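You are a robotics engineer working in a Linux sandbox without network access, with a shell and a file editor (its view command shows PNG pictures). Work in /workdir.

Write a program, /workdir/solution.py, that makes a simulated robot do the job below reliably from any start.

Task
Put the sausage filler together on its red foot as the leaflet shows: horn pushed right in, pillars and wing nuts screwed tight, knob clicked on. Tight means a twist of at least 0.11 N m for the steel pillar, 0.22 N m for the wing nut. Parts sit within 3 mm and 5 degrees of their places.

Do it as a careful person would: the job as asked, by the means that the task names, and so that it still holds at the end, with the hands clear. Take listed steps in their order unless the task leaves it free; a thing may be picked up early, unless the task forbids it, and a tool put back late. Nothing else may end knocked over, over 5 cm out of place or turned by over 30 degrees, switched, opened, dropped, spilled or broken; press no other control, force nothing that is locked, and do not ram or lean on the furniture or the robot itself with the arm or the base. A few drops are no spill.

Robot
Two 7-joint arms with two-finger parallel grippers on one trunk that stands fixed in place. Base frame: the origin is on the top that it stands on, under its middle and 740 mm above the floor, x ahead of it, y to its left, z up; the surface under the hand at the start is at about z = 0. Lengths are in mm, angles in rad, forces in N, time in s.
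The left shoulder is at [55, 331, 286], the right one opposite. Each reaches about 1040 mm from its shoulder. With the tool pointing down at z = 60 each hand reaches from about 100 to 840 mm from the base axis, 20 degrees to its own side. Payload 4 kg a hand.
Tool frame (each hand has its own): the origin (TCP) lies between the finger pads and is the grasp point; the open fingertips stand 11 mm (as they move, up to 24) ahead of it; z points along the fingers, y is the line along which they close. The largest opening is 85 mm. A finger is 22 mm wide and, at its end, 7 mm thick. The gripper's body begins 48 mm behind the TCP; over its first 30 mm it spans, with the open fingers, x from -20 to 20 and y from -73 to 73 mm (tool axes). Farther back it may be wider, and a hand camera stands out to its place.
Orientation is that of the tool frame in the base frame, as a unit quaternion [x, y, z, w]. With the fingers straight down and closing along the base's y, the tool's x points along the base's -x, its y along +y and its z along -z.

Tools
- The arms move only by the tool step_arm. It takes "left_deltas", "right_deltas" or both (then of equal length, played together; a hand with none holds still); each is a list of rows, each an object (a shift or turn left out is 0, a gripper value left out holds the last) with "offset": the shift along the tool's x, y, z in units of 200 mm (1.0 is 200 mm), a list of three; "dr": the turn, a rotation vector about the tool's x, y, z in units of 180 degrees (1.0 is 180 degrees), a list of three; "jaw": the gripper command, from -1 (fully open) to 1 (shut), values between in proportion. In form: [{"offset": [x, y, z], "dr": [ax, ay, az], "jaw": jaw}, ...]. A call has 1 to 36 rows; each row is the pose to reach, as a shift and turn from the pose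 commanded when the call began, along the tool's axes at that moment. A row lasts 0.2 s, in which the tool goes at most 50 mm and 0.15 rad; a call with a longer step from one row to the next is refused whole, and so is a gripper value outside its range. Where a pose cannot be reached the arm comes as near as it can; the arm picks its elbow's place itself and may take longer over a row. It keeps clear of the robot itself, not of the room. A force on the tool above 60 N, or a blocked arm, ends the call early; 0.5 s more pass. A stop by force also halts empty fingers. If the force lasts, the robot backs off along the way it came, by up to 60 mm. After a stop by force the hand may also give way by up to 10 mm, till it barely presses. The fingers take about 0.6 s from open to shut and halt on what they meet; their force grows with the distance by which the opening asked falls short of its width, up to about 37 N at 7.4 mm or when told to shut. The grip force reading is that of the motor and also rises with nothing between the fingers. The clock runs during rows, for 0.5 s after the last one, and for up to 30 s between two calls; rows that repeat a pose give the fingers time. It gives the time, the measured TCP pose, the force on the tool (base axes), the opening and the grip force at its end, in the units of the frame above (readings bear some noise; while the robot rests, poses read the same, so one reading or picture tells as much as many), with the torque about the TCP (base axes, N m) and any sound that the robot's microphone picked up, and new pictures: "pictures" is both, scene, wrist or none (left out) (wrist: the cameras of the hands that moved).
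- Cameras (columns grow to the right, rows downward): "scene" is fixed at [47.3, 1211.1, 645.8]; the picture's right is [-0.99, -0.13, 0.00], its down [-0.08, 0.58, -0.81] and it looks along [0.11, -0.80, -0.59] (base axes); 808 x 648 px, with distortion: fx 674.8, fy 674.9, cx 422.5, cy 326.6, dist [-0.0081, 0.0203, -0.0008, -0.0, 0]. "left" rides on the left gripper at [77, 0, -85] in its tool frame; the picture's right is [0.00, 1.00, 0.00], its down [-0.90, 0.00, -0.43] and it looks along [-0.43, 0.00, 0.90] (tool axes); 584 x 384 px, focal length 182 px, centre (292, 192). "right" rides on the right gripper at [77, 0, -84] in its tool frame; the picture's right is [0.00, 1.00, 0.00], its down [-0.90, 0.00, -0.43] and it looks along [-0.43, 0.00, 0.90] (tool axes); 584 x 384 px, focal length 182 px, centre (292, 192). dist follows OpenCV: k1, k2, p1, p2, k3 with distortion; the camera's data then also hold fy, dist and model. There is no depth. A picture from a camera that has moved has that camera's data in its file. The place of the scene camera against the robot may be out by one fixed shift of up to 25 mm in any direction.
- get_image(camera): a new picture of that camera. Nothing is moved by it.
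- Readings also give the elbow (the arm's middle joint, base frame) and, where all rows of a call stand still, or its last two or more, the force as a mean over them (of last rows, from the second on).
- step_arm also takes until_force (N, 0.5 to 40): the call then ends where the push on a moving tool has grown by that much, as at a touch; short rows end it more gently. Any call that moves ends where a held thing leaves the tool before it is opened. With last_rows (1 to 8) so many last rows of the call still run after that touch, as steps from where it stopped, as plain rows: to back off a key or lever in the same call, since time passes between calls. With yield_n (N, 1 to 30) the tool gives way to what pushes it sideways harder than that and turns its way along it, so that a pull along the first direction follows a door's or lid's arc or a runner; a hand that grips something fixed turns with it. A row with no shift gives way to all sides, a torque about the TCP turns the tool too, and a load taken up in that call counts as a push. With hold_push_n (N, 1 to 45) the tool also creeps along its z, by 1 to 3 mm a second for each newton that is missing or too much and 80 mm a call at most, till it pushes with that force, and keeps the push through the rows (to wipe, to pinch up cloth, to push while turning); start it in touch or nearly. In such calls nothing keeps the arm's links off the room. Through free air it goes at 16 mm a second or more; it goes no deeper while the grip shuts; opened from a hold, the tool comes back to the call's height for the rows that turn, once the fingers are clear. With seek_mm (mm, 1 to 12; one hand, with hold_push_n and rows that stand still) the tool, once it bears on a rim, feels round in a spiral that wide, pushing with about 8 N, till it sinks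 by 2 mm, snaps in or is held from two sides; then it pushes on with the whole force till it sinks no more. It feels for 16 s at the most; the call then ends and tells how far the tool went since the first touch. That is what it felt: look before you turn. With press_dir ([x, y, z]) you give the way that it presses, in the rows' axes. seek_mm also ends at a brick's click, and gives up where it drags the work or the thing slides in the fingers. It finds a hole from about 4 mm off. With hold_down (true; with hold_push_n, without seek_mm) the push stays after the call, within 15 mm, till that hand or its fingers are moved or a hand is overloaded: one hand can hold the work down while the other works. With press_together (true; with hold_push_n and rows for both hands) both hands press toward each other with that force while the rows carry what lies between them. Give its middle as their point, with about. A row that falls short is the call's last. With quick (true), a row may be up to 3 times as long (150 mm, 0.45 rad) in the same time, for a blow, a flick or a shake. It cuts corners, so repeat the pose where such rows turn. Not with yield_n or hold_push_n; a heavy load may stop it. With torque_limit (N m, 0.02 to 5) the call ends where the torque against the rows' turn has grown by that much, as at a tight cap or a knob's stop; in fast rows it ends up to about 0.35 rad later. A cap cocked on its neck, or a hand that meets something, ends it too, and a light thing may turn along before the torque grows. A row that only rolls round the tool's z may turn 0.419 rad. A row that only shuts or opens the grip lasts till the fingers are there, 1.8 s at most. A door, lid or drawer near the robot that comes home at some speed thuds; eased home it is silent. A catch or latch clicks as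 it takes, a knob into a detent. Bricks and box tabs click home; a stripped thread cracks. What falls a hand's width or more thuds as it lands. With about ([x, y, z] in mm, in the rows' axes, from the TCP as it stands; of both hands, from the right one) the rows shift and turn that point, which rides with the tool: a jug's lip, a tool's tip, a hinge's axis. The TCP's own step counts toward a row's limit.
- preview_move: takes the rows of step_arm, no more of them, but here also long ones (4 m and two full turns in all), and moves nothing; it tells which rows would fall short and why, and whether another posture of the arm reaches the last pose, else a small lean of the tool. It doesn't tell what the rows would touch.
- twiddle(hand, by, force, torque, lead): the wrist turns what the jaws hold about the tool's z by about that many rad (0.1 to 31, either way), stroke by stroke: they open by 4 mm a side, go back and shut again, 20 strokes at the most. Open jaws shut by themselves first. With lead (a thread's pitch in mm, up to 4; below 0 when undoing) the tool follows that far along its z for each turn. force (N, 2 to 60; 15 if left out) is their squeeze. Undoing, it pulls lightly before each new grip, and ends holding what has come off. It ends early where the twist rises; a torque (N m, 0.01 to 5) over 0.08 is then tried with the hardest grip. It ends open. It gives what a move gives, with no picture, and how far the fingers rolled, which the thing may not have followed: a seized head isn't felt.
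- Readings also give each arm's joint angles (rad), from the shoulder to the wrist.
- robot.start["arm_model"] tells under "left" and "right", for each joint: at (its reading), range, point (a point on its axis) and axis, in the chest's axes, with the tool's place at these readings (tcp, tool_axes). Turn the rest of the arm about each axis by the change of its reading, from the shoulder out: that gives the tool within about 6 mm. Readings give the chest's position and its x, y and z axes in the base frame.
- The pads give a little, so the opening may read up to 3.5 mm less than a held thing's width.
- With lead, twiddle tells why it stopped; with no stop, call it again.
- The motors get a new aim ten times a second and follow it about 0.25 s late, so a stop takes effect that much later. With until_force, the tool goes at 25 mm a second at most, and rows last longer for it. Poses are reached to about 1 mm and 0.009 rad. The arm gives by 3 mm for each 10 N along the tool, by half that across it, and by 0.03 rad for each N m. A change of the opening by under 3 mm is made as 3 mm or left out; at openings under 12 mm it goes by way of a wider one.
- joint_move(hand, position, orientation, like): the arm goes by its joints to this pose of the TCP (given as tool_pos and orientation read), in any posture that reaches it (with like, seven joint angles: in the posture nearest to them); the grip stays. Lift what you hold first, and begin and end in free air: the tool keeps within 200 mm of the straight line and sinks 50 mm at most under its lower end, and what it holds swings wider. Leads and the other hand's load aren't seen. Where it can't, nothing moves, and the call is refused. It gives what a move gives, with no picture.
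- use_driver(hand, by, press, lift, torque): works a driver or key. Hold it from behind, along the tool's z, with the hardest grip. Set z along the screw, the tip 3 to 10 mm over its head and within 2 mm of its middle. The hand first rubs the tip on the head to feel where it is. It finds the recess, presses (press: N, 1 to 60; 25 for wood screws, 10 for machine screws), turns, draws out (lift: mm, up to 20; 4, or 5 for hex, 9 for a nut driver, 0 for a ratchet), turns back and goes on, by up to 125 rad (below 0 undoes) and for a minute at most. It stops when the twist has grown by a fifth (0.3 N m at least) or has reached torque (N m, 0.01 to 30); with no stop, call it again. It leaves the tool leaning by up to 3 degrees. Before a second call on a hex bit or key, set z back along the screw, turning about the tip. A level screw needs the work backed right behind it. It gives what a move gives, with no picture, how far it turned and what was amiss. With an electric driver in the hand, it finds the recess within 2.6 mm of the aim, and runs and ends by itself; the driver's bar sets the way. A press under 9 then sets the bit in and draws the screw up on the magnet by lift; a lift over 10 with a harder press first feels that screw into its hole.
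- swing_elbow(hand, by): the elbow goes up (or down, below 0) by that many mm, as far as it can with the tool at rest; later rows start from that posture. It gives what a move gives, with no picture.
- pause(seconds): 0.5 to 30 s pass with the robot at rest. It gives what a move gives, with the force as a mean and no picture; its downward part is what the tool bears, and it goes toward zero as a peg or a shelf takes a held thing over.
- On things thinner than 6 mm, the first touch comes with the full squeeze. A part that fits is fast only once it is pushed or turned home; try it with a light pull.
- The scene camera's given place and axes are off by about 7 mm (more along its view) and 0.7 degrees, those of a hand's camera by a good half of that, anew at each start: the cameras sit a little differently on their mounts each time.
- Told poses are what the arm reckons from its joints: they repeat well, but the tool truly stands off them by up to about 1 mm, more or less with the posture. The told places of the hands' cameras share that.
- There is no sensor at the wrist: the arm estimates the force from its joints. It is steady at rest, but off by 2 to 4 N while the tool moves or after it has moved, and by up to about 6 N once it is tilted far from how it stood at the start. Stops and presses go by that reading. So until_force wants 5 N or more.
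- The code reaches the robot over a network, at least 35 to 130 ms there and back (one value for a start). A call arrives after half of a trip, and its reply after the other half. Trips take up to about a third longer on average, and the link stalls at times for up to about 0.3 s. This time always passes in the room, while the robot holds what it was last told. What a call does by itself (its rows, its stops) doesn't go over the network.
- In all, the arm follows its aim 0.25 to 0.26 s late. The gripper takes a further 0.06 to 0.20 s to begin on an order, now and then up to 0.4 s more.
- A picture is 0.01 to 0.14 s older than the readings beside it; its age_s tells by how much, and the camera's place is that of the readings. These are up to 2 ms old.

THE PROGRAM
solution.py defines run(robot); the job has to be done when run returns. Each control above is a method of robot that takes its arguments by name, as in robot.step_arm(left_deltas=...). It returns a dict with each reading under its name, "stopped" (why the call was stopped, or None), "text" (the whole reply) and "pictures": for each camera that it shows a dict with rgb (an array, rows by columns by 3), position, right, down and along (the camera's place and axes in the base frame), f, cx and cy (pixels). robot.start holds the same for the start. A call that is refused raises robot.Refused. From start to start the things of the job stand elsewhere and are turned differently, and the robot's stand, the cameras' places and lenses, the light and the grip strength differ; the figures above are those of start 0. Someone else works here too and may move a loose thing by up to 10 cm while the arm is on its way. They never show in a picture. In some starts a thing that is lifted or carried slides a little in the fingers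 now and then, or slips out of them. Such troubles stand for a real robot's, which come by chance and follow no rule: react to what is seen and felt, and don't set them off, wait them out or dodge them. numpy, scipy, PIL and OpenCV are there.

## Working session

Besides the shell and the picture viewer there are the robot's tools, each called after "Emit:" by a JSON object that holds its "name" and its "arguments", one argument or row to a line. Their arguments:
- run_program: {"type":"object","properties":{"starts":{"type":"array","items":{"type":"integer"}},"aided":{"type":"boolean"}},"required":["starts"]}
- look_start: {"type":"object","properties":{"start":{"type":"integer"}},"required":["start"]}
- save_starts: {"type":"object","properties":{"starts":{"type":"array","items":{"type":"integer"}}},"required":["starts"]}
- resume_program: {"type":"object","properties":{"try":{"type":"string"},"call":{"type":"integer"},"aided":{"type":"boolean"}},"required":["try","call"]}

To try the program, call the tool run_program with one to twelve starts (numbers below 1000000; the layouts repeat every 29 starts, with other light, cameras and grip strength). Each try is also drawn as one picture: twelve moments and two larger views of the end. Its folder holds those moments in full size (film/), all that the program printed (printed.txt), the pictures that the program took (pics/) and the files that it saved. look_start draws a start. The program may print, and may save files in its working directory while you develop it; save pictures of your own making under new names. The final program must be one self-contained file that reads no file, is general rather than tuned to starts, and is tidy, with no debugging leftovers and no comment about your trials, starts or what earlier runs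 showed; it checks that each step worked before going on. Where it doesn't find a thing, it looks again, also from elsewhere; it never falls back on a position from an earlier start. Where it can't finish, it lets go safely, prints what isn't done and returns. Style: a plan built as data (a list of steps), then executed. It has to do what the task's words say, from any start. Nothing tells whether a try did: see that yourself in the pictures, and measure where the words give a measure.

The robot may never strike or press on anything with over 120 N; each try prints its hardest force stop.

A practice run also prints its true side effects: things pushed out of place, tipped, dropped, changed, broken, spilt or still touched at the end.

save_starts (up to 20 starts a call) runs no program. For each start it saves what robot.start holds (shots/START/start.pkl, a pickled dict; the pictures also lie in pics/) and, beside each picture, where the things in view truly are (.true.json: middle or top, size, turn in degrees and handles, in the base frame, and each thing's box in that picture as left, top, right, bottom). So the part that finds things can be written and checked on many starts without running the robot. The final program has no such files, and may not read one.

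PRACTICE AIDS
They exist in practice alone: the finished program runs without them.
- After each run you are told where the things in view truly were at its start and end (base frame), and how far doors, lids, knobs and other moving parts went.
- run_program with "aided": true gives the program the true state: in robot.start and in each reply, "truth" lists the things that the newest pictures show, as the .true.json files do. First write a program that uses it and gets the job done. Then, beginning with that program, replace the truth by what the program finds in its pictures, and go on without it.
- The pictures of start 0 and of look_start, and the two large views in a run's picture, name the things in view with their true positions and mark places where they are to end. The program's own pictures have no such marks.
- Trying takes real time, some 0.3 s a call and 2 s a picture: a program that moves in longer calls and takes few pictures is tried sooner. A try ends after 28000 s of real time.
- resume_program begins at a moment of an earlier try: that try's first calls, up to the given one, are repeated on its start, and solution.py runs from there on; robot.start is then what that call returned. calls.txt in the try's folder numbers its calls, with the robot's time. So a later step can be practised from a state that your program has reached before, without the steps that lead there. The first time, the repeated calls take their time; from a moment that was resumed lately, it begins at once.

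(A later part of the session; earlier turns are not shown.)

```bash
cd /workdir && sed -n 985,1200p runs/074_start321/spy.txt | cut -c1-260 | head -220
```

```text
594 2185.2 step_arm {'left_deltas': 1} p=[394.9, 22.5, 35.3] F=[2.3, 0.6, 0.6] T=[0.04, 0.09, -0.28] w=4.0 g=24.9 q=0.74,0.71,-0.00,1.82,-0.00,0.60,-1.70 
   # > insert 
595 2187.2 step_arm {'left_deltas': 3} p=[403.9, -24.5, 60.1] F=[0.7, 2.5, 1.1] T=[-0.35, 0.06, -0.21] w=4.0 g=24.8 q=0.79,0.73,-0.01,1.66,0.00,0.76,-1.70 
596 2192.2 joint_move {'hand': 'left', 'like': [0.7986157784535223, 0.591665100222332, 0.0, 1.5745637673740382, -0.0007142561810955921, 0.9779958181227484, -0.2209903499121719], 'position': [404.7903943772994, -24.290849102971038, 148.94401290172752], 'orienta
   # DROP nut [322.34 -60.31 189.4 ]
597 2196.6 step_arm {'left_deltas': 19} p=[310.0, -68.0, 225.1] F=[1.8, 3.2, -0.6] T=[-0.54, 0.05, -0.29] w=16.0 g=0.1 q=0.94,0.46,-0.10,1.54,0.05,1.15,-0.25 heard: thud
598 2197.7 step_arm {'left_deltas': 1} p=[310.1, -68.0, 225.0] F=[1.8, 3.2, -0.7] T=[-0.53, 0.06, -0.27] w=0.0 g=22.6 q=0.94,0.46,-0.10,1.54,0.05,1.15,-0.25 
   ## nut: test drop
   # > recover 
   # > let_go 
599 2199.1 step_arm {'left_deltas': 1} p=[310.1, -67.9, 225.0] F=[1.9, 3.3, -0.7] T=[-0.54, 0.07, -0.28] w=16.0 g=0.1 q=0.94,0.46,-0.10,1.54,0.05,1.15,-0.25 
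   # > look_round 
   # > circle 
600 2199.9 step_arm {'left_deltas': 1} p=[310.1, -67.1, 246.8] F=[1.4, 2.0, 2.4] T=[-0.22, 0.08, -0.08] w=16.0 g=0.0 q=0.93,0.44,-0.11,1.50,0.04,1.21,-0.25 
601 2201.2 step_arm {'left_deltas': 1} p=[310.4, -67.5, 246.3] F=[1.0, 1.4, 1.3] T=[-0.25, 0.02, -0.12] w=84.8 g=0.0 q=0.93,0.44,-0.11,1.50,0.04,1.21,-0.25 
602 2209.2 joint_move {'hand': 'left', 'like': [1.0097615669486872, 0.4344965933639807, 0.0, 1.5096359803148733, -9.632075246940286e-18, 1.1974600799109392, 2.3], 'position': [310.10000000000014, -68.00000000000011, 243.07588795360914], 'orientation': [0.08398
603 None get_image {'camera': 'left'}   taken
604 2214.3 joint_move {'hand': 'left', 'like': [1.0097615669486872, 0.43453722611218004, 0.0, 1.5097305987117355, 2.4421267034203764e-17, 1.1973248287658775, 0.8000000000000002], 'position': [310.10000000000014, -68.00000000000011, 243.02908129861453], 'orient
605 None get_image {'camera': 'left'}   taken
606 2219.8 joint_move {'hand': 'left', 'like': [1.0097615669486872, 0.4345153697196644, 0.0, 1.5096797095092291, -3.242446901342273e-18, 1.1973975743608996, -0.7999999999999998], 'position': [310.10000000000014, -68.00000000000017, 243.0542566667001], 'orienta
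607 None get_image {'camera': 'left'}   taken
608 2224.9 joint_move {'hand': 'left', 'like': [1.0097615669486872, 0.43453722611218004, 0.0, 1.5097305987117362, -2.8194178051473426e-17, 1.1973248287658769, -2.3], 'position': [310.1, -68.0, 243.0290812986143], 'orientation': [0.7990280884754166, 0.601293700
609 None get_image {'camera': 'left'}   taken
   # confirm block n=4 sup=0.74 moved [-0.08  1.35  0.  ] err [0.64 0.33 0.  ] yaw 39.0/39.0 tilt 0.0/0 z0 [0.0, 25.0]
   # confirm buffer n=4 sup=0.81 moved [0.04 0.3  0.  ] err [-0.73  0.42  0.  ] yaw -0.0/143.0 tilt 0.0/0 z0 [0.0, 14.0]
   # sightings nut [(0.35, 0.6, 371, -61, 10), (0.27, 0.62, 371, -62, 10), (0.16, 0.57, 364, -57, 18), (0.14, 0.55, 363, -59, 9)]
   # search nut (array([371., -61.,  10.]), 'err [-0.82 -0.28 -0.75] yaw 60.1/60.0 tilt 0.0/0 z0 [0.0, 21.0]')
   # truth {'name': 'wing nut', 'centre': [372.0, -61.0, 11.0], 'size': [38.0, 18.0, 21.0], 'yaw': 60.0, 'tilt': 0, 'foot_top_z': [0.0, 21.0]}
   # truth {'name': 'wing nut', 'centre': [310.0, -192.0, 184.0], 'size': [38.0, 18.0, 21.0], 'yaw': -127.0, 'tilt': 0, 'foot_top_z': [173.0, 194.0]}
   # > take nut left tilt 15 fits False [371.18 -61.28   0.  ]->[350.   109.99   0.  ]
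610 2237.9 joint_move {'hand': 'left', 'like': [0.7310895876012794, 0.487992424195109, 0.0, 1.5703667621891295, -0.29668951253590337, 1.0473897967935848, -1.6347559024000349], 'position': [373.74230731231654, -56.83289957150265, 210.9870346547462], 'orientatio
611 None get_image {'camera': 'left'}   taken
   # confirm nut n=1 sup=0.68 moved [-0.2  -0.29  0.  ] err [-1.02 -0.57 -0.75] yaw -120.7/60.0 tilt 0.0/0 z0 [0.0, 21.0]
612 2239.2 step_arm {'left_deltas': 1} p=[374.1, -57.7, 210.9] F=[0.8, 1.2, 1.6] T=[-0.17, -0.14, -0.17] w=15.6 g=0.1 q=0.73,0.49,-0.00,1.57,-0.29,1.04,-1.62 
613 2245.0 step_arm {'left_deltas': 26, 'until_force': 9} p=[373.3, -57.5, 83.2] F=[0.9, 1.8, 3.2] T=[-0.19, 0.1, -0.26] w=15.6 g=0.2 q=0.70,0.68,-0.04,1.73,-0.36,0.71,-1.50 
   # feel False short [-0.3  -0.34  0.04] 
614 2245.7 step_arm {'left_deltas': 1} p=[373.7, -56.5, 79.2] F=[2.4, 1.0, 3.8] T=[-0.03, 0.22, -0.33] w=15.6 g=0.1 q=0.70,0.69,-0.04,1.72,-0.36,0.72,-1.49 
615 None get_image {'camera': 'left'}   taken
   # confirm nut n=1 sup=0.72 moved [-0.11 -0.37  0.  ] err [-1.13 -0.94 -0.75] yaw -120.5/60.0 tilt 0.0/0 z0 [0.0, 21.0]
616 2248.2 step_arm {'left_deltas': 9, 'until_force': 9} p=[373.5, -58.0, 37.9] F=[0.5, 1.4, 2.4] T=[-0.04, -0.04, -0.08] w=15.6 g=0.1 q=0.70,0.76,-0.05,1.74,-0.38,0.62,-1.47 
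   # feel False short [ 0.02 -0.48 -0.26] 
617 2248.9 step_arm {'left_deltas': 1} p=[373.8, -57.5, 34.7] F=[1.9, 3.3, 3.5] T=[-0.4, 0.14, -0.13] w=15.6 g=0.2 q=0.69,0.77,-0.06,1.74,-0.38,0.61,-1.46 
618 2250.1 step_arm {'left_deltas': 1} p=[374.4, -58.0, 36.9] F=[2.8, 3.2, 5.2] T=[-0.46, 0.36, -0.26] w=4.0 g=24.8 q=0.69,0.77,-0.06,1.74,-0.38,0.61,-1.46 
   # > set_down 
   # > carry_over 
619 2252.4 step_arm {'left_deltas': 5} p=[360.3, 26.1, 59.5] F=[-0.7, 1.1, -0.6] T=[-0.05, -0.16, -0.17] w=4.0 g=23.5 q=0.55,0.62,-0.08,1.98,-0.44,0.53,-1.36 
620 2253.2 step_arm {'left_deltas': 1} p=[360.0, 26.6, 65.7] F=[-1.1, 2.1, 2.6] T=[-0.17, -0.3, -0.21] w=4.0 g=24.0 q=0.55,0.61,-0.07,1.98,-0.43,0.55,-1.37 
621 2256.7 joint_move {'hand': 'left', 'like': [0.6940896118405615, 0.73931643713036, 0.0, 1.668446502919616, -0.16258546326013076, 0.9636210110944197, -0.4357842077198947], 'position': [361.209692745113, 25.707400932739176, 63.834089389038155], 'orientation':
622 2258.1 step_arm {'left_deltas': 4} p=[355.4, 110.5, 62.6] F=[1.5, 0.0, 0.5] T=[-0.08, 0.12, -0.13] w=4.0 g=24.8 q=0.54,0.65,0.02,1.89,-0.19,0.84,-0.38 
623 2259.0 step_arm {'left_deltas': 2, 'until_force': 9} p=[354.9, 109.5, 52.3] F=[1.3, 1.4, 1.3] T=[-0.12, -0.01, -0.06] w=4.0 g=24.4 q=0.54,0.67,0.02,1.89,-0.19,0.81,-0.38 
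   # feel False short [-0.29 -0.49 -0.6 ] [349.68 109.58  15.41]
   # > see_cargo 
624 None get_image {'camera': 'left'}   taken
   # fit nut n=1 sup=0.53 moved [-0.19 -0.07  0.09] err [-0.6  -0.09 -0.07] yaw 179.6/0.0 tilt 1.0/0 z0 [16.0, 37.0]
   # fit nut n=1 sup=0.53 moved [ 0.04 -0.07  0.23] err [-0.37 -0.1   0.08] yaw 179.6/0.0 tilt 1.8/0 z0 [16.0, 37.0]
   # fit nut n=1 sup=0.41 moved [-0.88 -0.08  2.93] err [-1.29 -0.1  -2.23] yaw 179.7/0.0 tilt 9.1/0 z0 [16.0, 37.0]
   # fit nut n=1 sup=0.28 moved [-1.22 -0.05 -0.9 ] err [ -1.63  -0.07 -11.06] yaw 179.8/0.0 tilt 4.1/0 z0 [16.0, 37.0]
625 2261.8 step_arm {'left_deltas': 23, 'until_force': 5} p=[355.6, 110.0, 36.6] F=[1.8, 0.8, 0.9] T=[0.01, 0.12, -0.2] w=4.0 g=24.3 q=0.53,0.71,0.01,1.89,-0.19,0.78,-0.37 stopped in row 11 (left hand): the force on the tool changed by as much as was asked; th
   # feel True short [-0.28 -0.06 29.9 ] [350.22 110.    -0.18]
   # > let_go 
626 2262.8 step_arm {'left_deltas': 1} p=[355.2, 110.1, 36.4] F=[2.7, 0.7, -0.5] T=[-0.01, 0.27, -0.17] w=16.0 g=0.0 q=0.53,0.71,0.01,1.89,-0.19,0.78,-0.37 
   # > take nut left tilt 0 fits True [350.   109.99   0.  ]->[310.51 -68.01 168.  ]
627 2265.0 step_arm {'left_deltas': 4} p=[355.0, 110.2, 199.7] F=[0.3, -0.2, -1.0] T=[-0.11, -0.05, -0.4] w=16.0 g=0.1 q=0.55,0.42,0.03,1.73,-0.15,1.23,-0.45 
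628 2266.3 step_arm {'left_deltas': 1} p=[355.0, 110.1, 199.6] F=[1.0, 0.6, -1.3] T=[-0.19, 0.1, -0.38] w=85.2 g=0.1 q=0.55,0.42,0.03,1.73,-0.15,1.23,-0.45 
629 2275.5 joint_move {'hand': 'left', 'like': [0.6490135549893279, 0.26152138456698093, 0.0, 1.9336616788655925, -1.1042361216530833e-17, 0.9464095901572198, 2.4925790986004657], 'position': [349.99999999999994, 109.99177758067808, 198.72840295528883], 'orien
630 None get_image {'camera': 'left'}   taken
   # confirm nut n=1 sup=0.70 moved [0.28 0.   0.  ] err [ 0.28 -0.01 -0.75] yaw 179.7/0.0 tilt 0.0/0 z0 [0.0, 21.0]
631 2276.8 step_arm {'left_deltas': 1} p=[350.9, 109.7, 198.8] F=[2.1, 1.6, 1.7] T=[-0.19, 0.29, -0.13] w=16.0 g=0.2 q=0.64,0.27,0.00,1.93,-0.00,0.95,2.50 
632 2282.0 step_arm {'left_deltas': 23, 'until_force': 9} p=[349.7, 109.9, 83.7] F=[2.0, 1.7, 2.0] T=[-0.31, 0.15, -0.2] w=16.0 g=0.1 q=0.65,0.48,0.01,2.09,-0.01,0.57,2.51 
   # feel False short [-0.58 -0.09 -0.13] 
633 2282.7 step_arm {'left_deltas': 1} p=[350.2, 109.9, 79.5] F=[1.1, 1.4, 1.2] T=[-0.25, 0.03, -0.17] w=16.0 g=0.1 q=0.65,0.49,0.01,2.10,-0.00,0.55,2.50 
634 None get_image {'camera': 'left'}   taken
   # confirm nut n=1 sup=0.67 moved [ 0.45 -0.05  0.  ] err [ 0.73 -0.06 -0.75] yaw -179.8/0.0 tilt 0.0/0 z0 [0.0, 21.0]
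635 2285.2 step_arm {'left_deltas': 9, 'until_force': 9} p=[350.9, 109.7, 39.1] F=[2.4, 2.4, 2.3] T=[-0.31, 0.23, -0.17] w=16.0 g=0.0 q=0.64,0.59,-0.01,2.12,0.00,0.43,2.50 
   # feel False short [ 0.17 -0.24  0.27] 
636 2285.9 step_arm {'left_deltas': 1} p=[350.9, 109.8, 35.0] F=[1.1, 2.2, 0.9] T=[-0.35, 0.12, -0.15] w=16.0 g=0.1 q=0.64,0.60,-0.01,2.12,0.00,0.42,2.49 
637 2286.9 step_arm {'left_deltas': 1} p=[350.9, 109.7, 35.4] F=[1.7, 1.8, 1.6] T=[-0.29, 0.12, -0.19] w=4.0 g=25.0 q=0.65,0.60,0.00,2.13,0.01,0.41,2.49 
   # > insert 
   # > carry_over 
638 2288.5 step_arm {'left_deltas': 2} p=[353.0, 79.2, 59.8] F=[0.5, 2.6, 1.1] T=[-0.35, 0.05, -0.04] w=4.0 g=24.3 q=0.68,0.57,-0.03,2.04,0.03,0.53,2.47 
639 2296.5 joint_move {'hand': 'left', 'like': [0.7052670535176044, 0.567979781603177, 0.0, 2.037216035395994, -0.009843278565419172, 0.5396412182065482, -0.9949869096098478], 'position': [353.045261285991, 78.4619883559034, 60.473881224812885], 'orientation':
   ## nut: the part slipped out of the fingers
   # > recover 
   # > let_go 
640 2297.5 step_arm {'left_deltas': 1} p=[353.5, 78.4, 60.3] F=[1.8, 2.4, -1.2] T=[-0.35, 0.16, -0.18] w=16.0 g=0.0 q=0.69,0.57,-0.02,2.04,0.01,0.53,-0.31 
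   # > look_round 
   # > circle 
641 2298.7 step_arm {'left_deltas': 3} p=[353.2, 78.5, 190.1] F=[1.4, 0.1, 0.7] T=[0.01, 0.08, -0.14] w=16.0 g=0.2 q=0.68,0.32,-0.03,1.89,0.01,0.93,-0.31 
642 2300.0 step_arm {'left_deltas': 1} p=[353.3, 78.5, 189.6] F=[2.4, 0.6, 0.1] T=[-0.1, 0.33, -0.18] w=84.8 g=0.0 q=0.68,0.32,-0.03,1.88,0.01,0.94,-0.30 
643 2308.2 joint_move {'hand': 'left', 'like': [0.7086823872758956, 0.3214947231873727, 0.0, 1.8823899351359747, 5.3483816237707956e-17, 0.9377079952664458, 2.3], 'position': [353.5000000000001, 78.39999999999995, 189.25975201185264], 'orientation': [-0.066406
644 None get_image {'camera': 'left'}   taken
645 2313.4 joint_move {'hand': 'left', 'like': [0.7086823872758955, 0.3215125299174999, 0.0, 1.8824103523658802, 4.001011574950415e-17, 0.9376697713064134, 0.8000000000000003], 'position': [353.5000000000001, 78.4, 189.2476915288289], 'orientation': [0.7287228
646 None get_image {'camera': 'left'}   taken
647 2318.8 joint_move {'hand': 'left', 'like': [0.7086823872758956, 0.32149543964111627, 0.0, 1.8823907566659892, 2.5302566812184836e-17, 0.9377064572826881, -0.7999999999999999], 'position': [353.5, 78.40000000000003, 189.2592667446868], 'orientation': [0.998
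648 None get_image {'camera': 'left'}   taken
649 2323.9 joint_move {'hand': 'left', 'like': [0.7086823872758956, 0.3214825578570908, 0.0, 1.882375985070518, -2.6679242803849576e-18, 0.9377341106621845, -2.3], 'position': [353.50000000000006, 78.39999999999998, 189.2679919864104], 'orientation': [0.699814
650 None get_image {'camera': 'left'}   taken
   # confirm block n=4 sup=0.70 moved [-0.02  0.46  0.  ] err [0.63 0.8  0.  ] yaw 38.8/39.0 tilt 0.0/0 z0 [0.0, 25.0]
   # sightings nut [(0.41, 0.66, 353, 78, 10), (0.3, 0.66, 353, 78, 10), (0.24, 0.59, 354, 78, 22), (0.23, 0.62, 353, 77, 22)]
   # search nut (array([353.,  78.,  10.]), 'err [ 0.36 -0.14 -0.75] yaw 151.2/151.0 tilt 0.0/0 z0 [0.0, 21.0]')
   # truth {'name': 'wing nut', 'centre': [353.0, 78.0, 11.0], 'size': [38.0, 18.0, 21.0], 'yaw': 151.0, 'tilt': 0, 'foot_top_z': [0.0, 21.0]}
   # truth {'name': 'wing nut', 'centre': [310.0, -192.0, 184.0], 'size': [38.0, 18.0, 21.0], 'yaw': -127.0, 'tilt': 0, 'foot_top_z': [173.0, 194.0]}
   # > take nut left tilt 0 fits True [353.36  77.86   0.  ]->[310.51 -68.01 168.  ]
651 2338.5 joint_move {'hand': 'left', 'like': [0.7099712732735367, 0.32212358415837994, 0.0, 1.8817765979769363, 4.017332461534911e-17, 0.9376924714544772, -0.20750643408985622], 'position': [353.3637564156818, 77.86009510394715, 189.17207978705196], 'orienta
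652 None get_image {'camera': 'left'}   taken
   # confirm nut n=1 sup=0.71 moved [-0.46  0.5   0.  ] err [-0.1   0.36 -0.75] yaw 150.5/151.0 tilt 0.0/0 z0 [0.0, 21.0]
653 2340.2 step_arm {'left_deltas': 1} p=[352.3, 77.8, 189.1] F=[-0.1, 2.8, 1.4] T=[-0.4, -0.15, -0.11] w=16.4 g=0.0 q=0.69,0.32,-0.02,1.89,0.01,0.94,-0.20 
654 2345.2 step_arm {'left_deltas': 22, 'until_force': 9} p=[353.7, 78.9, 83.7] F=[2.4, 0.1, 2.1] T=[-0.08, 0.23, -0.07] w=16.4 g=0.1 q=0.69,0.52,-0.02,2.02,0.01,0.61,-0.20 
   # feel False short [ 0.8   0.54 -0.13] 
655 2345.9 step_arm {'left_deltas': 1} p=[352.9, 78.6, 79.7] F=[0.5, 1.8, 0.1] T=[-0.27, 0.01, -0.24] w=16.4 g=0.0 q=0.70,0.53,-0.01,2.02,0.02,0.60,-0.21 
656 None get_image {'camera': 'left'}   taken
   # confirm nut n=1 sup=0.69 moved [ 0.1 -0.2  0. ] err [-0.    0.16 -0.75] yaw 150.5/151.0 tilt 0.0/0 z0 [0.0, 21.0]
657 2348.4 step_arm {'left_deltas': 9, 'until_force': 9} p=[352.9, 78.0, 38.5] F=[0.6, 2.5, 1.4] T=[-0.3, -0.1, -0.11] w=16.4 g=0.0 q=0.70,0.62,-0.01,2.05,0.02,0.47,-0.21 
   # feel False short [-0.1  -0.16 -0.33] 
658 2349.1 step_arm {'left_deltas': 1} p=[352.8, 77.9, 35.2] F=[1.9, 2.7, 1.8] T=[-0.4, 0.05, -0.08] w=16.4 g=0.1 q=0.70,0.63,-0.01,2.05,0.02,0.46,-0.21 
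659 2350.3 step_arm {'left_deltas': 1} p=[352.7, 78.1, 35.7] F=[2.3, 2.0, 1.4] T=[-0.31, 0.21, -0.15] w=4.0 g=24.4 q=0.70,0.62,-0.01,2.06,0.02,0.45,-0.21 
   # > insert 
   # > carry_over 
660 2352.2 step_arm {'left_deltas': 3} p=[337.8, 44.8, 60.3] F=[-0.1, 2.6, -1.2] T=[-0.41, -0.12, -0.24] w=4.0 g=24.8 q=0.77,0.58,-0.03,2.01,0.04,0.55,-0.22 
661 2353.4 joint_move {'hand': 'left', 'like': [0.8001351621722634, 0.4554393959693026, 0.0, 1.9501827845337436, 0.0019229486365832024, 0.7303121789085871, -0.22433846074536948], 'position': [337.57785523518265, 44.68869702057947, 120.89079163284416], 'orienta
662 2356.2 step_arm {'left_deltas': 11} p=[310.5, -67.2, 224.7] F=[0.3, 0.5, 0.4] T=[-0.06, -0.09, -0.25] w=4.0 g=24.2 q=0.96,0.45,-0.07,1.55,0.04,1.13,-0.26 
663 2357.4 step_arm {'left_deltas': 3, 'until_force': 9} p=[309.6, -67.5, 236.3] F=[0.8, 1.9, -0.7] T=[-0.27, 0.02, -0.31] w=4.0 g=24.2 q=0.96,0.43,-0.07,1.54,0.04,1.16,-0.25 
   # feel False short [-0.75  0.35  0.6 ] [309.96 -67.81 200.6 ]
664 2358.1 step_arm {'left_deltas': 1} p=[310.7, -68.2, 231.4] F=[0.7, 0.8, 0.9] T=[-0.2, -0.13, -0.26] w=4.0 g=24.6 q=0.96,0.45,-0.07,1.52,0.04,1.17,-0.26 
   # > see_cargo 
665 None get_image {'camera': 'left'}   taken
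   # fit nut n=1 sup=0.49 moved [ 0.17 -0.36  0.01] err [ 0.12  0.61 -0.1 ] yaw 134.2/135.0 tilt 0.2/0 z0 [195.0, 217.0]
   # fit nut n=1 sup=0.49 moved [ 0.58 -0.84  1.27] err [0.54 0.14 1.17] yaw 134.2/135.0 tilt 4.0/0 z0 [195.0, 217.0]
   # fit nut n=1 sup=0.44 moved [-0.24  0.06  3.8 ] err [-0.29  1.03 -1.3 ] yaw 134.3/135.0 tilt 1.5/0 z0 [195.0, 217.0]
   # fit nut n=1 sup=0.37 moved [ 0.72 -1.07  2.36] err [ 0.67 -0.09 -7.74] yaw 134.2/135.0 tilt 10.4/0 z0 [195.0, 217.0]
666 2359.0 step_arm {'left_deltas': 1} p=[310.6, -67.6, 225.2] F=[1.3, 1.2, 0.3] T=[-0.13, 0.01, -0.22] w=4.0 g=25.0 q=0.95,0.46,-0.07,1.53,0.03,1.16,-0.26 
667 2359.7 step_arm {'left_deltas': 1} p=[309.9, -68.0, 222.3] F=[2.3, 1.6, 0.9] T=[-0.3, 0.31, -0.11] w=4.0 g=24.6 q=0.96,0.46,-0.07,1.54,0.03,1.15,-0.27 
668 2360.5 step_arm {'left_deltas': 1} p=[310.2, -67.6, 217.5] F=[1.1, 1.1, 0.7] T=[-0.16, 0.14, -0.21] w=4.0 g=23.9 q=0.96,0.46,-0.07,1.56,0.04,1.12,-0.26 
669 2362.4 step_arm {'left_deltas': 9, 'until_force': 6} p=[309.5, -67.5, 210.0] F=[1.1, 1.9, 2.5] T=[-0.14, 0.21, -0.16] w=4.0 g=24.4 q=0.96,0.47,-0.07,1.57,0.04,1.10,-0.27 stopped in row 7 (left hand): the force on the tool changed by as much as was asked; t
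   # feel True short [-0.89  0.19  9.3 ] [309.8  -67.89 174.31]
   # > catch_thread 
670 2367.5 step_arm {'left_deltas': 23, 'hold_push_n': 8} p=[311.0, -68.8, 209.2] F=[-0.9, 2.8, 6.6] T=[-0.07, 0.1, -0.24] w=4.0 g=24.5 q=0.49,0.62,-0.84,1.55,0.48,1.19,2.35 
671 2369.1 step_arm {'left_deltas': 5, 'until_force': 18} p=[310.9, -68.5, 209.3] F=[0.7, -0.5, -9.6] T=[-0.24, -0.03, -0.23] w=4.0 g=24.4 q=0.49,0.62,-0.84,1.55,0.48,1.19,2.34 
   # feel False short [-0.1  0.3 -6.9] [310.43 -68.27 173.61]
   # < catch_thread True
   # > let_go 
672 2371.3 step_arm {'left_deltas': 1} p=[311.0, -68.6, 209.3] F=[0.9, 0.9, 0.8] T=[-0.14, 0.05, -0.25] w=16.0 g=0.0 q=0.49,0.62,-0.84,1.55,0.48,1.19,2.34 
   # > shows_in_place 
673 2372.2 step_arm {'left_deltas': 1} p=[310.4, -68.3, 246.8] F=[-0.9, 0.7, -0.4] T=[-0.07, -0.24, -0.06] w=16.0 g=0.0 q=0.48,0.58,-0.87,1.48,0.45,1.28,2.37 
674 2373.5 step_arm {'left_deltas': 1} p=[310.4, -68.4, 246.6] F=[0.0, 0.1, -0.8] T=[0.0, -0.1, -0.07] w=84.8 g=0.0 q=0.48,0.58,-0.87,1.48,0.45,1.28,2.38 
675 None get_image {'camera': 'left'}   taken
   # fit nut n=1 sup=0.65 moved [ 0.16 -0.4   5.25] err [ 0.67 -0.41 -0.5 ] yaw -35.6/-36.0 tilt 1.2/0 z0 [173.0, 194.0]
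   # > circle 
676 2374.4 step_arm {'left_deltas': 1} p=[311.6, -67.7, 269.2] F=[1.0, 1.3, 0.9] T=[-0.16, 0.04, -0.19] w=84.8 g=0.0 q=0.47,0.56,-0.88,1.44,0.43,1.34,2.40 
677 2377.2 joint_move {'hand': 'left', 'like': [1.0090288498479594, 0.43503910882073993, 0.0, 1.5089247924259401, 9.931002896326326e-18, 1.1976287523431135, 2.3], 'position': [310.5122037559008, -68.00832594501617, 243.02908129861441], 'orientation': [0.083620
678 None get_image {'camera': 'left'}   taken
679 2382.6 joint_move {'hand': 'left', 'like': [1.0090288498479594, 0.4349122951849842, 0.0, 1.508629098366996, -1.823145881849433e-17, 1.198051260037813, 0.7999999999999998], 'position': [310.5122037559008, -68.00832594501617, 243.1753224300059], 'orientation
680 None get_image {'camera': 'left'}   taken
681 2388.0 joint_move {'hand': 'left', 'like': [1.0090288498479594, 0.43503910882074004, 0.0, 1.5089247924259397, 9.275743141124653e-20, 1.197628752343114, -0.8000000000000004], 'position': [310.5122037559008, -68.00832594501611, 243.02908129861459], 'orientat
682 None get_image {'camera': 'left'}   taken
683 2393.1 joint_move {'hand': 'left', 'like': [1.0090288498479594, 0.43503910882073993, 0.0, 1.5089247924259401, 9.931002896326326e-18, 1.1976287523431135, -2.3000000000000003], 'position': [310.5122037559008, -68.00832594501617, 243.02908129861441], 'orienta
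684 None get_image {'camera': 'left'}   taken
   # fit nut n=4 sup=0.68 moved [-0.48 -0.1   6.64] err [ 0.03 -0.1   0.89] yaw -36.0/-36.0 tilt 1.0/0 z0 [173.0, 194.0]
   # > look_round 
   # > circle 
685 2407.2 joint_move {'hand': 'left', 'like': [1.0090288498479596, 0.4350391088207397, 0.0, 1.5089247924259395, -1.3856607095545286e-17, 1.1976287523431144, 2.3], 'position': [310.5122037559007, -68.00832594501611, 243.02908129861487], 'orientation': [0.08362
686 None get_image {'camera': 'left'}   taken
687 2412.3 joint_move {'hand': 'left', 'like': [1.0090288498479594, 0.4349506939165907, 0.0, 1.508718684306352, -2.9539390853419224e-18, 1.1979232753668505, 0.7999999999999998], 'position': [310.5122037559008, -68.00832594501611, 243.1310247305064], 'orientati
688 None get_image {'camera': 'left'}   taken
689 2417.7 joint_move {'hand': 'left', 'like': [1.0090288498479594, 0.4350386384297785, 0.0, 1.5089236964938402, -1.2652567793461446e-17, 1.197630318666175, -0.8000000000000005], 'position': [310.5122037559008, -68.00832594501611, 243.0296234654869], 'orientat
690 None get_image {'camera': 'left'}   taken
691 2422.8 joint_move {'hand': 'left', 'like': [1.0090288498479594, 0.4349500394075767, 0.0, 1.5087171576777962, 7.151314838537349e-18, 1.1979254565044204, -2.3000000000000007], 'position': [310.5122037559008, -68.00832594501611, 243.131779668482], 'orientatio
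692 None get_image {'camera': 'left'}   taken
   # confirm block n=4 sup=0.73 moved [-0.18 -0.46  0.  ] err [0.45 0.34 0.  ] yaw 39.0/39.0 tilt 0.0/0 z0 [0.0, 25.0]
   # confirm buffer n=4 sup=0.74 moved [-0.02 -0.17  0.  ] err [-0.74  0.25  0.  ] yaw -0.0/143.0 tilt 0.0/0 z0 [0.0, 14.0]
   # sightings nut [(0.02, 0.3, 324, -221, 10), (0.01, 0.24, 356, -110, 9), (0.0, 0.55, 525, -4, 10), (0.0, 0.53, 527, -4, 10)]
   # search nut LOST
   # seek_on_seat nut (array([310., -68., 185.]), np.float64(0.67), 'err [-0.13 -0.18  0.94] yaw 143.9/-36.0 tilt 0.6/0 z0 [173.0, 194.0]')
   # truth {'name': 'wing nut', 'centre': [310.0, -68.0, 184.0], 'size': [38.0, 18.0, 21.0], 'yaw': -36.0, 'tilt': 0, 'foot_top_z': [173.0, 194.0]}
   # truth {'name': 'wing nut', 'centre': [310.0, -192.0, 184.0], 'size': [38.0, 18.0, 21.0], 'yaw': -127.0, 'tilt': 0, 'foot_top_z': [173.0, 194.0]}
   ## nut: done
   # =========== STEP 9 buffer at spy call 692
   # > take buffer left tilt 0 fits True [ 429.26 -110.75    0.  ]->[ 310.4  -130.01  168.  ]
693 2433.7 joint_move {'hand': 'left', 'like': [0.8734385466728709, 0.6948868032048263, 0.0, 1.1167382105415273, 1.190424261861095e-17, 1.3299676398434397, -1.1352379344720205], 'position': [429.2550669066276, -110.75334367278697, 224.27052209156017], 'orienta
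694 None get_image {'camera': 'left'}   taken
   # confirm buffer n=1 sup=0.73 moved [0.69 0.56 0.  ] err [-0.06  0.8   0.  ] yaw 15.0/143.0 tilt 0.0/0 z0 [0.0, 14.0]
695 2435.0 step_arm {'left_deltas': 1} p=[429.5, -109.6, 224.6] F=[3.7, 1.3, 0.2] T=[-0.16, 0.44, -0.21] w=36.4 g=0.0 q=0.86,0.69,-0.02,1.12,0.01,1.33,-1.13 
696 2441.6 step_arm {'left_deltas': 30, 'until_force': 9} p=[430.5, -110.8, 74.0] F=[1.8, 0.2, 2.0] T=[-0.05, 0.23, -0.18] w=36.4 g=0.0 q=0.86,0.85,-0.01,1.32,0.01,0.96,-1.14 
   # feel False short [ 0.56 -0.6  -0.74] 
697 2442.3 step_arm {'left_deltas': 1} p=[429.5, -109.7, 70.2] F=[-0.9, -0.1, 1.8] T=[0.06, -0.27, -0.18] w=36.4 g=0.1 q=0.86,0.86,-0.01,1.33,0.01,0.95,-1.14 
698 None get_image {'camera': 'left'}   taken
   # confirm buffer n=1 sup=0.77 moved [-0.54 -0.67  0.  ] err [-0.59  0.14  0.  ] yaw 15.0/143.0 tilt 0.0/0 z0 [0.0, 14.0]
699 2444.7 step_arm {'left_deltas': 9, 'until_force': 9} p=[430.1, -110.8, 30.3] F=[0.4, 2.5, 4.9] T=[-0.39, -0.11, -0.18] w=36.4 g=0.0 q=0.87,0.92,-0.00,1.35,0.01,0.87,-1.14 
   # feel False short [0.69 0.06 0.56] 
700 2445.5 step_arm {'left_deltas': 1} p=[429.4, -111.5, 26.0] F=[1.9, 1.0, 1.7] T=[-0.17, 0.15, -0.12] w=36.4 g=0.1 q=0.87,0.93,-0.00,1.34,0.01,0.88,-1.14 
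701 2447.1 step_arm {'left_deltas': 1} p=[429.6, -111.7, 26.3] F=[1.9, 0.9, 1.8] T=[-0.19, 0.15, -0.11] w=23.1 g=8.1 q=0.87,0.93,-0.00,1.34,0.01,0.88,-1.14 
   # > insert 
702 2449.0 step_arm {'left_deltas': 3} p=[427.2, -154.7, 50.8] F=[0.0, 3.4, 0.9] T=[-0.43, -0.03, -0.15] w=23.1 g=7.0 q=0.92,0.96,-0.01,1.18,0.01,1.01,-1.14 
703 2453.7 joint_move {'hand': 'left', 'like': [0.9222039580554364, 0.8521437464313975, 0.0, 1.1110735724152967, -0.0002004759163313592, 1.177614089146244, 0.23869715943252554], 'position': [427.0528545339141, -154.34279006497098, 132.80118502812422], 'orienta
   # DROP buffer [ 343.66 -133.63  222.  ]
704 2457.2 step_arm {'left_deltas': 15} p=[323.8, -131.8, 248.0] F=[2.8, 1.5, 0.0] T=[-0.15, 0.31, -0.07] w=36.0 g=0.0 q=1.00,0.58,-0.08,1.26,0.04,1.31,0.21 heard: thud
705 2458.2 step_arm {'left_deltas': 1} p=[324.5, -131.5, 248.0] F=[2.6, 1.3, 0.0] T=[-0.15, 0.24, -0.12] w=20.8 g=0.1 q=1.00,0.58,-0.08,1.26,0.04,1.31,0.21 
   ## buffer: test drop
   # > recover 
   # > let_go 
706 2459.3 step_arm {'left_deltas': 1} p=[324.5, -131.5, 247.9] F=[2.5, 1.2, 0.0] T=[-0.14, 0.23, -0.13] w=36.0 g=0.1 q=1.00,0.58,-0.08,1.26,0.04,1.31,0.21 
   # > look_round 
   # > circle 
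707 2460.5 step_arm {'left_deltas': 1} p=[324.5, -131.5, 247.9] F=[2.6, 1.3, 0.0] T=[-0.16, 0.22, -0.14] w=85.2 g=0.0 q=1.00,0.58,-0.08,1.26,0.04,1.31,0.21 
708 2467.3 joint_move {'hand': 'left', 'like': [1.0503677135430043, 0.5897925314659803, 0.0, 1.3086636590086715, -5.620986029255945e-18, 1.2431364631151416, 2.3], 'position': [324.50000000000006, -131.49999999999994, 224.5596207912376], 'orientation': [0.10419
709 None get_image {'camera': 'left'}   taken
710 2472.5 joint_move {'hand': 'left', 'like': [1.0503677135430043, 0.5897193401293765, 0.0, 1.308483745986266, -1.7031797098373613e-17, 1.2433895674741509, 0.8000000000000002], 'position': [324.50000000000006, -131.5, 224.6521276185514], 'orientation': [-0.60
711 None get_image {'camera': 'left'}   taken
712 2477.9 joint_move {'hand': 'left', 'like': [1.0503677135430043, 0.5898109480222362, 0.0, 1.3087088974738772, -4.563245030074595e-18, 1.2430728080936801, -0.8000000000000005], 'position': [324.50000000000006, -131.5, 224.53635417300606], 'orientation': [0.9
713 None get_image {'camera': 'left'}   taken
714 2483.0 joint_move {'hand': 'left', 'like': [1.0503677135430043, 0.5896537547884877, 0.0, 1.308322358519994, -1.4893518477701034e-17, 1.2436165402813115, -2.2999999999999994], 'position': [324.50000000000006, -131.5000000000001, 224.73507600209462], 'orient
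715 None get_image {'camera': 'left'}   taken
   # sightings buffer [(0.57, 0.82, 479, -252, 13), (0.22, 0.81, 481, -254, 7), (0.07, 0.42, 267, -108, 25), (0.04, 0.43, 268, -108, 13)]
   # search buffer (array([ 479., -252.,   13.]), 'err [-1.07  0.34  1.  ] yaw -71.4/20.0 tilt 90.0/90 z0 [-5.0, 29.0]')
   # truth {'name': 'rubber buffer', 'centre': [480.0, -252.0, 12.0], 'size': [26.0, 26.0, 14.0], 'yaw': 20.0, 'tilt': 90, 'foot_top_z': [-5.0, 29.0]}
   # > take buffer right tilt 60 fits False [ 476.7  -245.02   13.  ]->[390.    29.99   0.  ]
```

```bash
cd /workdir && sed -n '1200,$p' runs/074_start321/spy.txt | grep -E '^\s+#|stopped|heard' | cut -c1-230 | head -150
```

```text
   # > take buffer right tilt 60 fits False [ 476.7  -245.02   13.  ]->[390.    29.99   0.  ]
   # confirm buffer n=1 sup=0.60 moved [ 0.88 -1.03  0.  ] err [-0.19 -0.69  1.  ] yaw -70.5/20.0 tilt 90.0/90 z0 [-5.0, 29.0]
   # feel False short [-0.11  0.57 -0.46] 
   # confirm buffer n=1 sup=0.59 moved [ 0.48 -0.45  0.  ] err [ 0.3  -1.14  1.  ] yaw -70.0/20.0 tilt 90.0/90 z0 [-5.0, 29.0]
   # feel False short [-0.31 -0.32  0.34] 
   # > set_down 
   # > carry_over 
   # feel False short [ 0.72 -0.12  0.06] [390.82  29.87  16.11]
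   # > see_cargo 
   # fit buffer n=1 sup=0.37 moved [ 0.12 -0.16  0.14] err [-1.72  0.39  1.1 ] yaw -44.8/67.0 tilt 0.4/179 z0 [15.0, 29.0]
   # fit buffer n=1 sup=0.41 moved [ 0.79 -0.79 -2.51] err [-1.05 -0.24 -1.56] yaw -44.8/67.0 tilt 2.3/179 z0 [15.0, 29.0]
   # fit buffer n=1 sup=0.42 moved [ 0.96 -0.95  1.81] err [-0.88 -0.4  -2.23] yaw -44.8/67.0 tilt 2.5/179 z0 [15.0, 29.0]
   # fit buffer n=1 sup=0.28 moved [-0.25  0.16 -5.17] err [ -2.1    0.71 -14.21] yaw -44.8/67.0 tilt 4.8/179 z0 [15.0, 29.0]
735 2539.6 step_arm {'right_deltas': 24, 'until_force': 5} p=[379.5, 40.5, 24.4] F=[0.6, -2.3, 5.5] T=[0.49, 0.6, 0.14] w=22.4 g=4.5 q=1.29,1.22,-0.10,1.32,0.92,1.48,-2.67 stopped in row 11 (right hand): the force on the tool chan
   # feel True short [ 0.02 -0.06 31.21] [390.01  30.05   1.15]
   # > let_go 
   # > take buffer right tilt 0 fits True [390.    29.99   0.  ]->[ 310.4  -130.01  168.  ]
   # confirm buffer n=1 sup=0.73 moved [-0.12 -0.75  0.  ] err [-1.12  0.24  0.  ] yaw -45.0/67.0 tilt 0.0/180 z0 [0.0, 14.0]
   # feel False short [ 0.92  0.46 -0.04] 
   # confirm buffer n=1 sup=0.68 moved [ 0.51 -0.34  0.  ] err [-0.61 -0.1   0.  ] yaw -45.0/67.0 tilt 0.0/180 z0 [0.0, 14.0]
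   # feel False short [-0.29  0.3  -0.24] 
   # > insert 
748 2572.8 step_arm {'right_deltas': 3} p=[397.3, 22.1, 52.3] F=[-0.6, 1.8, 0.3] T=[-0.25, 0.0, -0.14] w=21.2 g=0.0 q=0.81,0.73,0.00,1.70,-0.00,0.71,1.54 stopped in row 2 (right hand): the held thing left the tool; the commanded p
   ## buffer: the part slipped out of the fingers
   # > recover 
   # > let_go 
   # > look_round 
   # > circle 
   # sightings buffer [(0.53, 0.84, 390, 29, 7), (0.21, 0.84, 392, 27, 13), (0.15, 0.67, 316, -183, 31), (0.14, 0.8, 391, 29, 19)]
   # search buffer (array([390.,  29.,   7.]), 'err [-0.83 -0.11  0.  ] yaw -0.0/67.0 tilt 0.0/180 z0 [0.0, 14.0]')
   # truth {'name': 'rubber buffer', 'centre': [391.0, 29.0, 7.0], 'size': [26.0, 26.0, 14.0], 'yaw': 67.0, 'tilt': 180, 'foot_top_z': [0.0, 14.0]}
   # > take buffer right tilt 0 fits True [390.17  28.89   0.  ]->[ 310.4  -130.01  168.  ]
   # confirm buffer n=1 sup=0.71 moved [ 0.28 -0.33  0.  ] err [-0.55 -0.44  0.  ] yaw -0.0/67.0 tilt 0.0/180 z0 [0.0, 14.0]
   # feel False short [ 0.45 -0.96  1.86] 
   # confirm buffer n=1 sup=0.72 moved [-0.71  0.46  0.  ] err [-1.26  0.01  0.  ] yaw -0.0/67.0 tilt 0.0/180 z0 [0.0, 14.0]
   # feel False short [-0.44  0.29 -0.14] 
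   # > insert 
   # > carry_over 
   # feel False short [ 0.01 -0.25 -0.4 ] [ 309.38 -130.89  231.6 ]
   # > see_cargo 
   # fit buffer n=1 sup=0.45 moved [ 0.12 -0.39 -0.12] err [-0.67  0.05  0.02] yaw -75.2/-8.0 tilt 0.5/180 z0 [228.0, 242.0]
   # fit buffer n=1 sup=0.48 moved [-0.15  0.63 -1.48] err [-0.93  1.07 -1.35] yaw -75.2/-8.0 tilt 1.1/180 z0 [228.0, 242.0]
   # fit buffer n=1 sup=0.48 moved [-0.2   0.89  3.16] err [-0.99  1.33 -1.7 ] yaw -75.2/-8.0 tilt 1.2/180 z0 [228.0, 242.0]
   # fit buffer n=1 sup=0.29 moved [-0.23  0.78 -5.29] err [ -1.01   1.23 -15.16] yaw -75.2/-8.0 tilt 1.2/180 z0 [228.0, 242.0]
778 2657.3 step_arm {'right_deltas': 25, 'until_force': 6} p=[309.5, -130.6, 194.0] F=[-0.8, 0.3, 1.8] T=[-0.08, 0.09, 0.18] w=24.1 g=10.4 q=0.67,0.18,-0.01,2.07,0.00,0.89,-1.99 stopped in row 25 (right hand): the force on the too
   # feel True short [ 0.16 -0.27  2.68] [ 309.64 -130.79  167.68]
   # > let_go 
   # > shows_in_place 
   # fit buffer n=1 sup=0.57 moved [-0.17  0.15 -1.28] err [-0.74  0.55 -1.28] yaw -75.2/-8.0 tilt 0.2/180 z0 [168.0, 182.0]
   ## buffer: done
   # =========== STEP 10 knob at spy call 782
   # > take knob right tilt 0 fits True [ 539.77 -329.19    0.  ]->[ 310.4  -130.01  193.  ]
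   # confirm knob n=1 sup=0.75 moved [0.6 0.2 0. ] err [ 0.38  0.01 -0.5 ] yaw 60.0/80.0 tilt 0.0/0 z0 [0.0, 33.0]
   # feel False short [ 0.32 -0.21 -0.06] 
   # confirm knob n=1 sup=0.63 moved [-0.1   0.05  0.  ] err [ 0.27  0.06 -0.5 ] yaw 60.0/80.0 tilt 0.0/0 z0 [0.0, 33.0]
   # feel False short [-0.27 -0.16  0.14] 
   # > insert 
   # DROP knob [ 332.77 -131.72  222.  ]
796 2696.4 step_arm {'right_deltas': 23} p=[308.2, -131.5, 261.2] F=[0.2, 0.0, -0.7] T=[0.15, 0.17, -0.08] w=54.0 g=0.0 q=0.51,0.08,-0.17,1.93,0.01,1.12,1.15 heard: thud
   ## knob: test drop
   # > recover 
   # > let_go 
   # > look_round 
   # > circle 
   # sightings knob [(0.08, 0.34, 235, -130, 16), (0.04, 0.36, 309, -147, 19), (0.03, 0.33, 197, -21, 16), (0.02, 0.36, 181, 1, 19)]
   # search knob LOST
   # seek_on_seat knob LOST
   # sightings knob [(0.15, 0.33, 304, -138, 76), (0.14, 0.56, 224, -128, 48), (0.13, 0.34, 300, -136, 68), (0.11, 0.3, 320, -131, 76)]
   # search knob LOST
   # sightings knob [(0.15, 0.36, 316, -143, 31), (0.1, 0.34, 233, -130, 17), (0.03, 0.33, 197, -21, 16), (0.02, 0.36, 181, 1, 19)]
   # search knob LOST
   # truth {'name': 'wooden push knob', 'centre': [491.0, -168.0, 18.0], 'size': [42.0, 42.0, 33.0], 'yaw': 162.0, 'tilt': 68, 'foot_top_z': [-13.0, 50.0]}
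   # sightings knob [(0.19, 0.38, 246, 44, 16), (0.12, 0.39, 251, -126, 28), (0.11, 0.38, 228, -134, 21), (0.06, 0.39, 663, 419, 19)]
   # search knob (array([246.,  44.,  16.]), 'err [-245.28  211.64   -1.5 ] yaw -0.0/162.0 tilt 180.0/68 z0 [-13.0, 50.0]')
   # confirm knob n=1 sup=0.31 moved [-9.37  0.93  0.  ] err [-254.65  212.57   -1.5 ] yaw -0.0/162.0 tilt 180.0/68 z0 [-13.0, 50.0]
   ## knob: the knob is not where it was
   # > recover 
   # > look_round 
   # > circle 
   # confirm block n=4 sup=0.73 moved [-0.18 -0.18  0.  ] err [0.27 0.16 0.  ] yaw 39.1/39.0 tilt 0.0/0 z0 [0.0, 25.0]
   # sightings knob [(0.12, 0.35, 235, -140, 36), (0.08, 0.37, 246, -148, 19), (0.07, 0.38, 235, -134, 21), (0.06, 0.37, 457, 241, 36)]
   # search knob LOST
   # truth {'name': 'wooden push knob', 'centre': [491.0, -168.0, 18.0], 'size': [42.0, 42.0, 33.0], 'yaw': 162.0, 'tilt': 68, 'foot_top_z': [-13.0, 50.0]}
```

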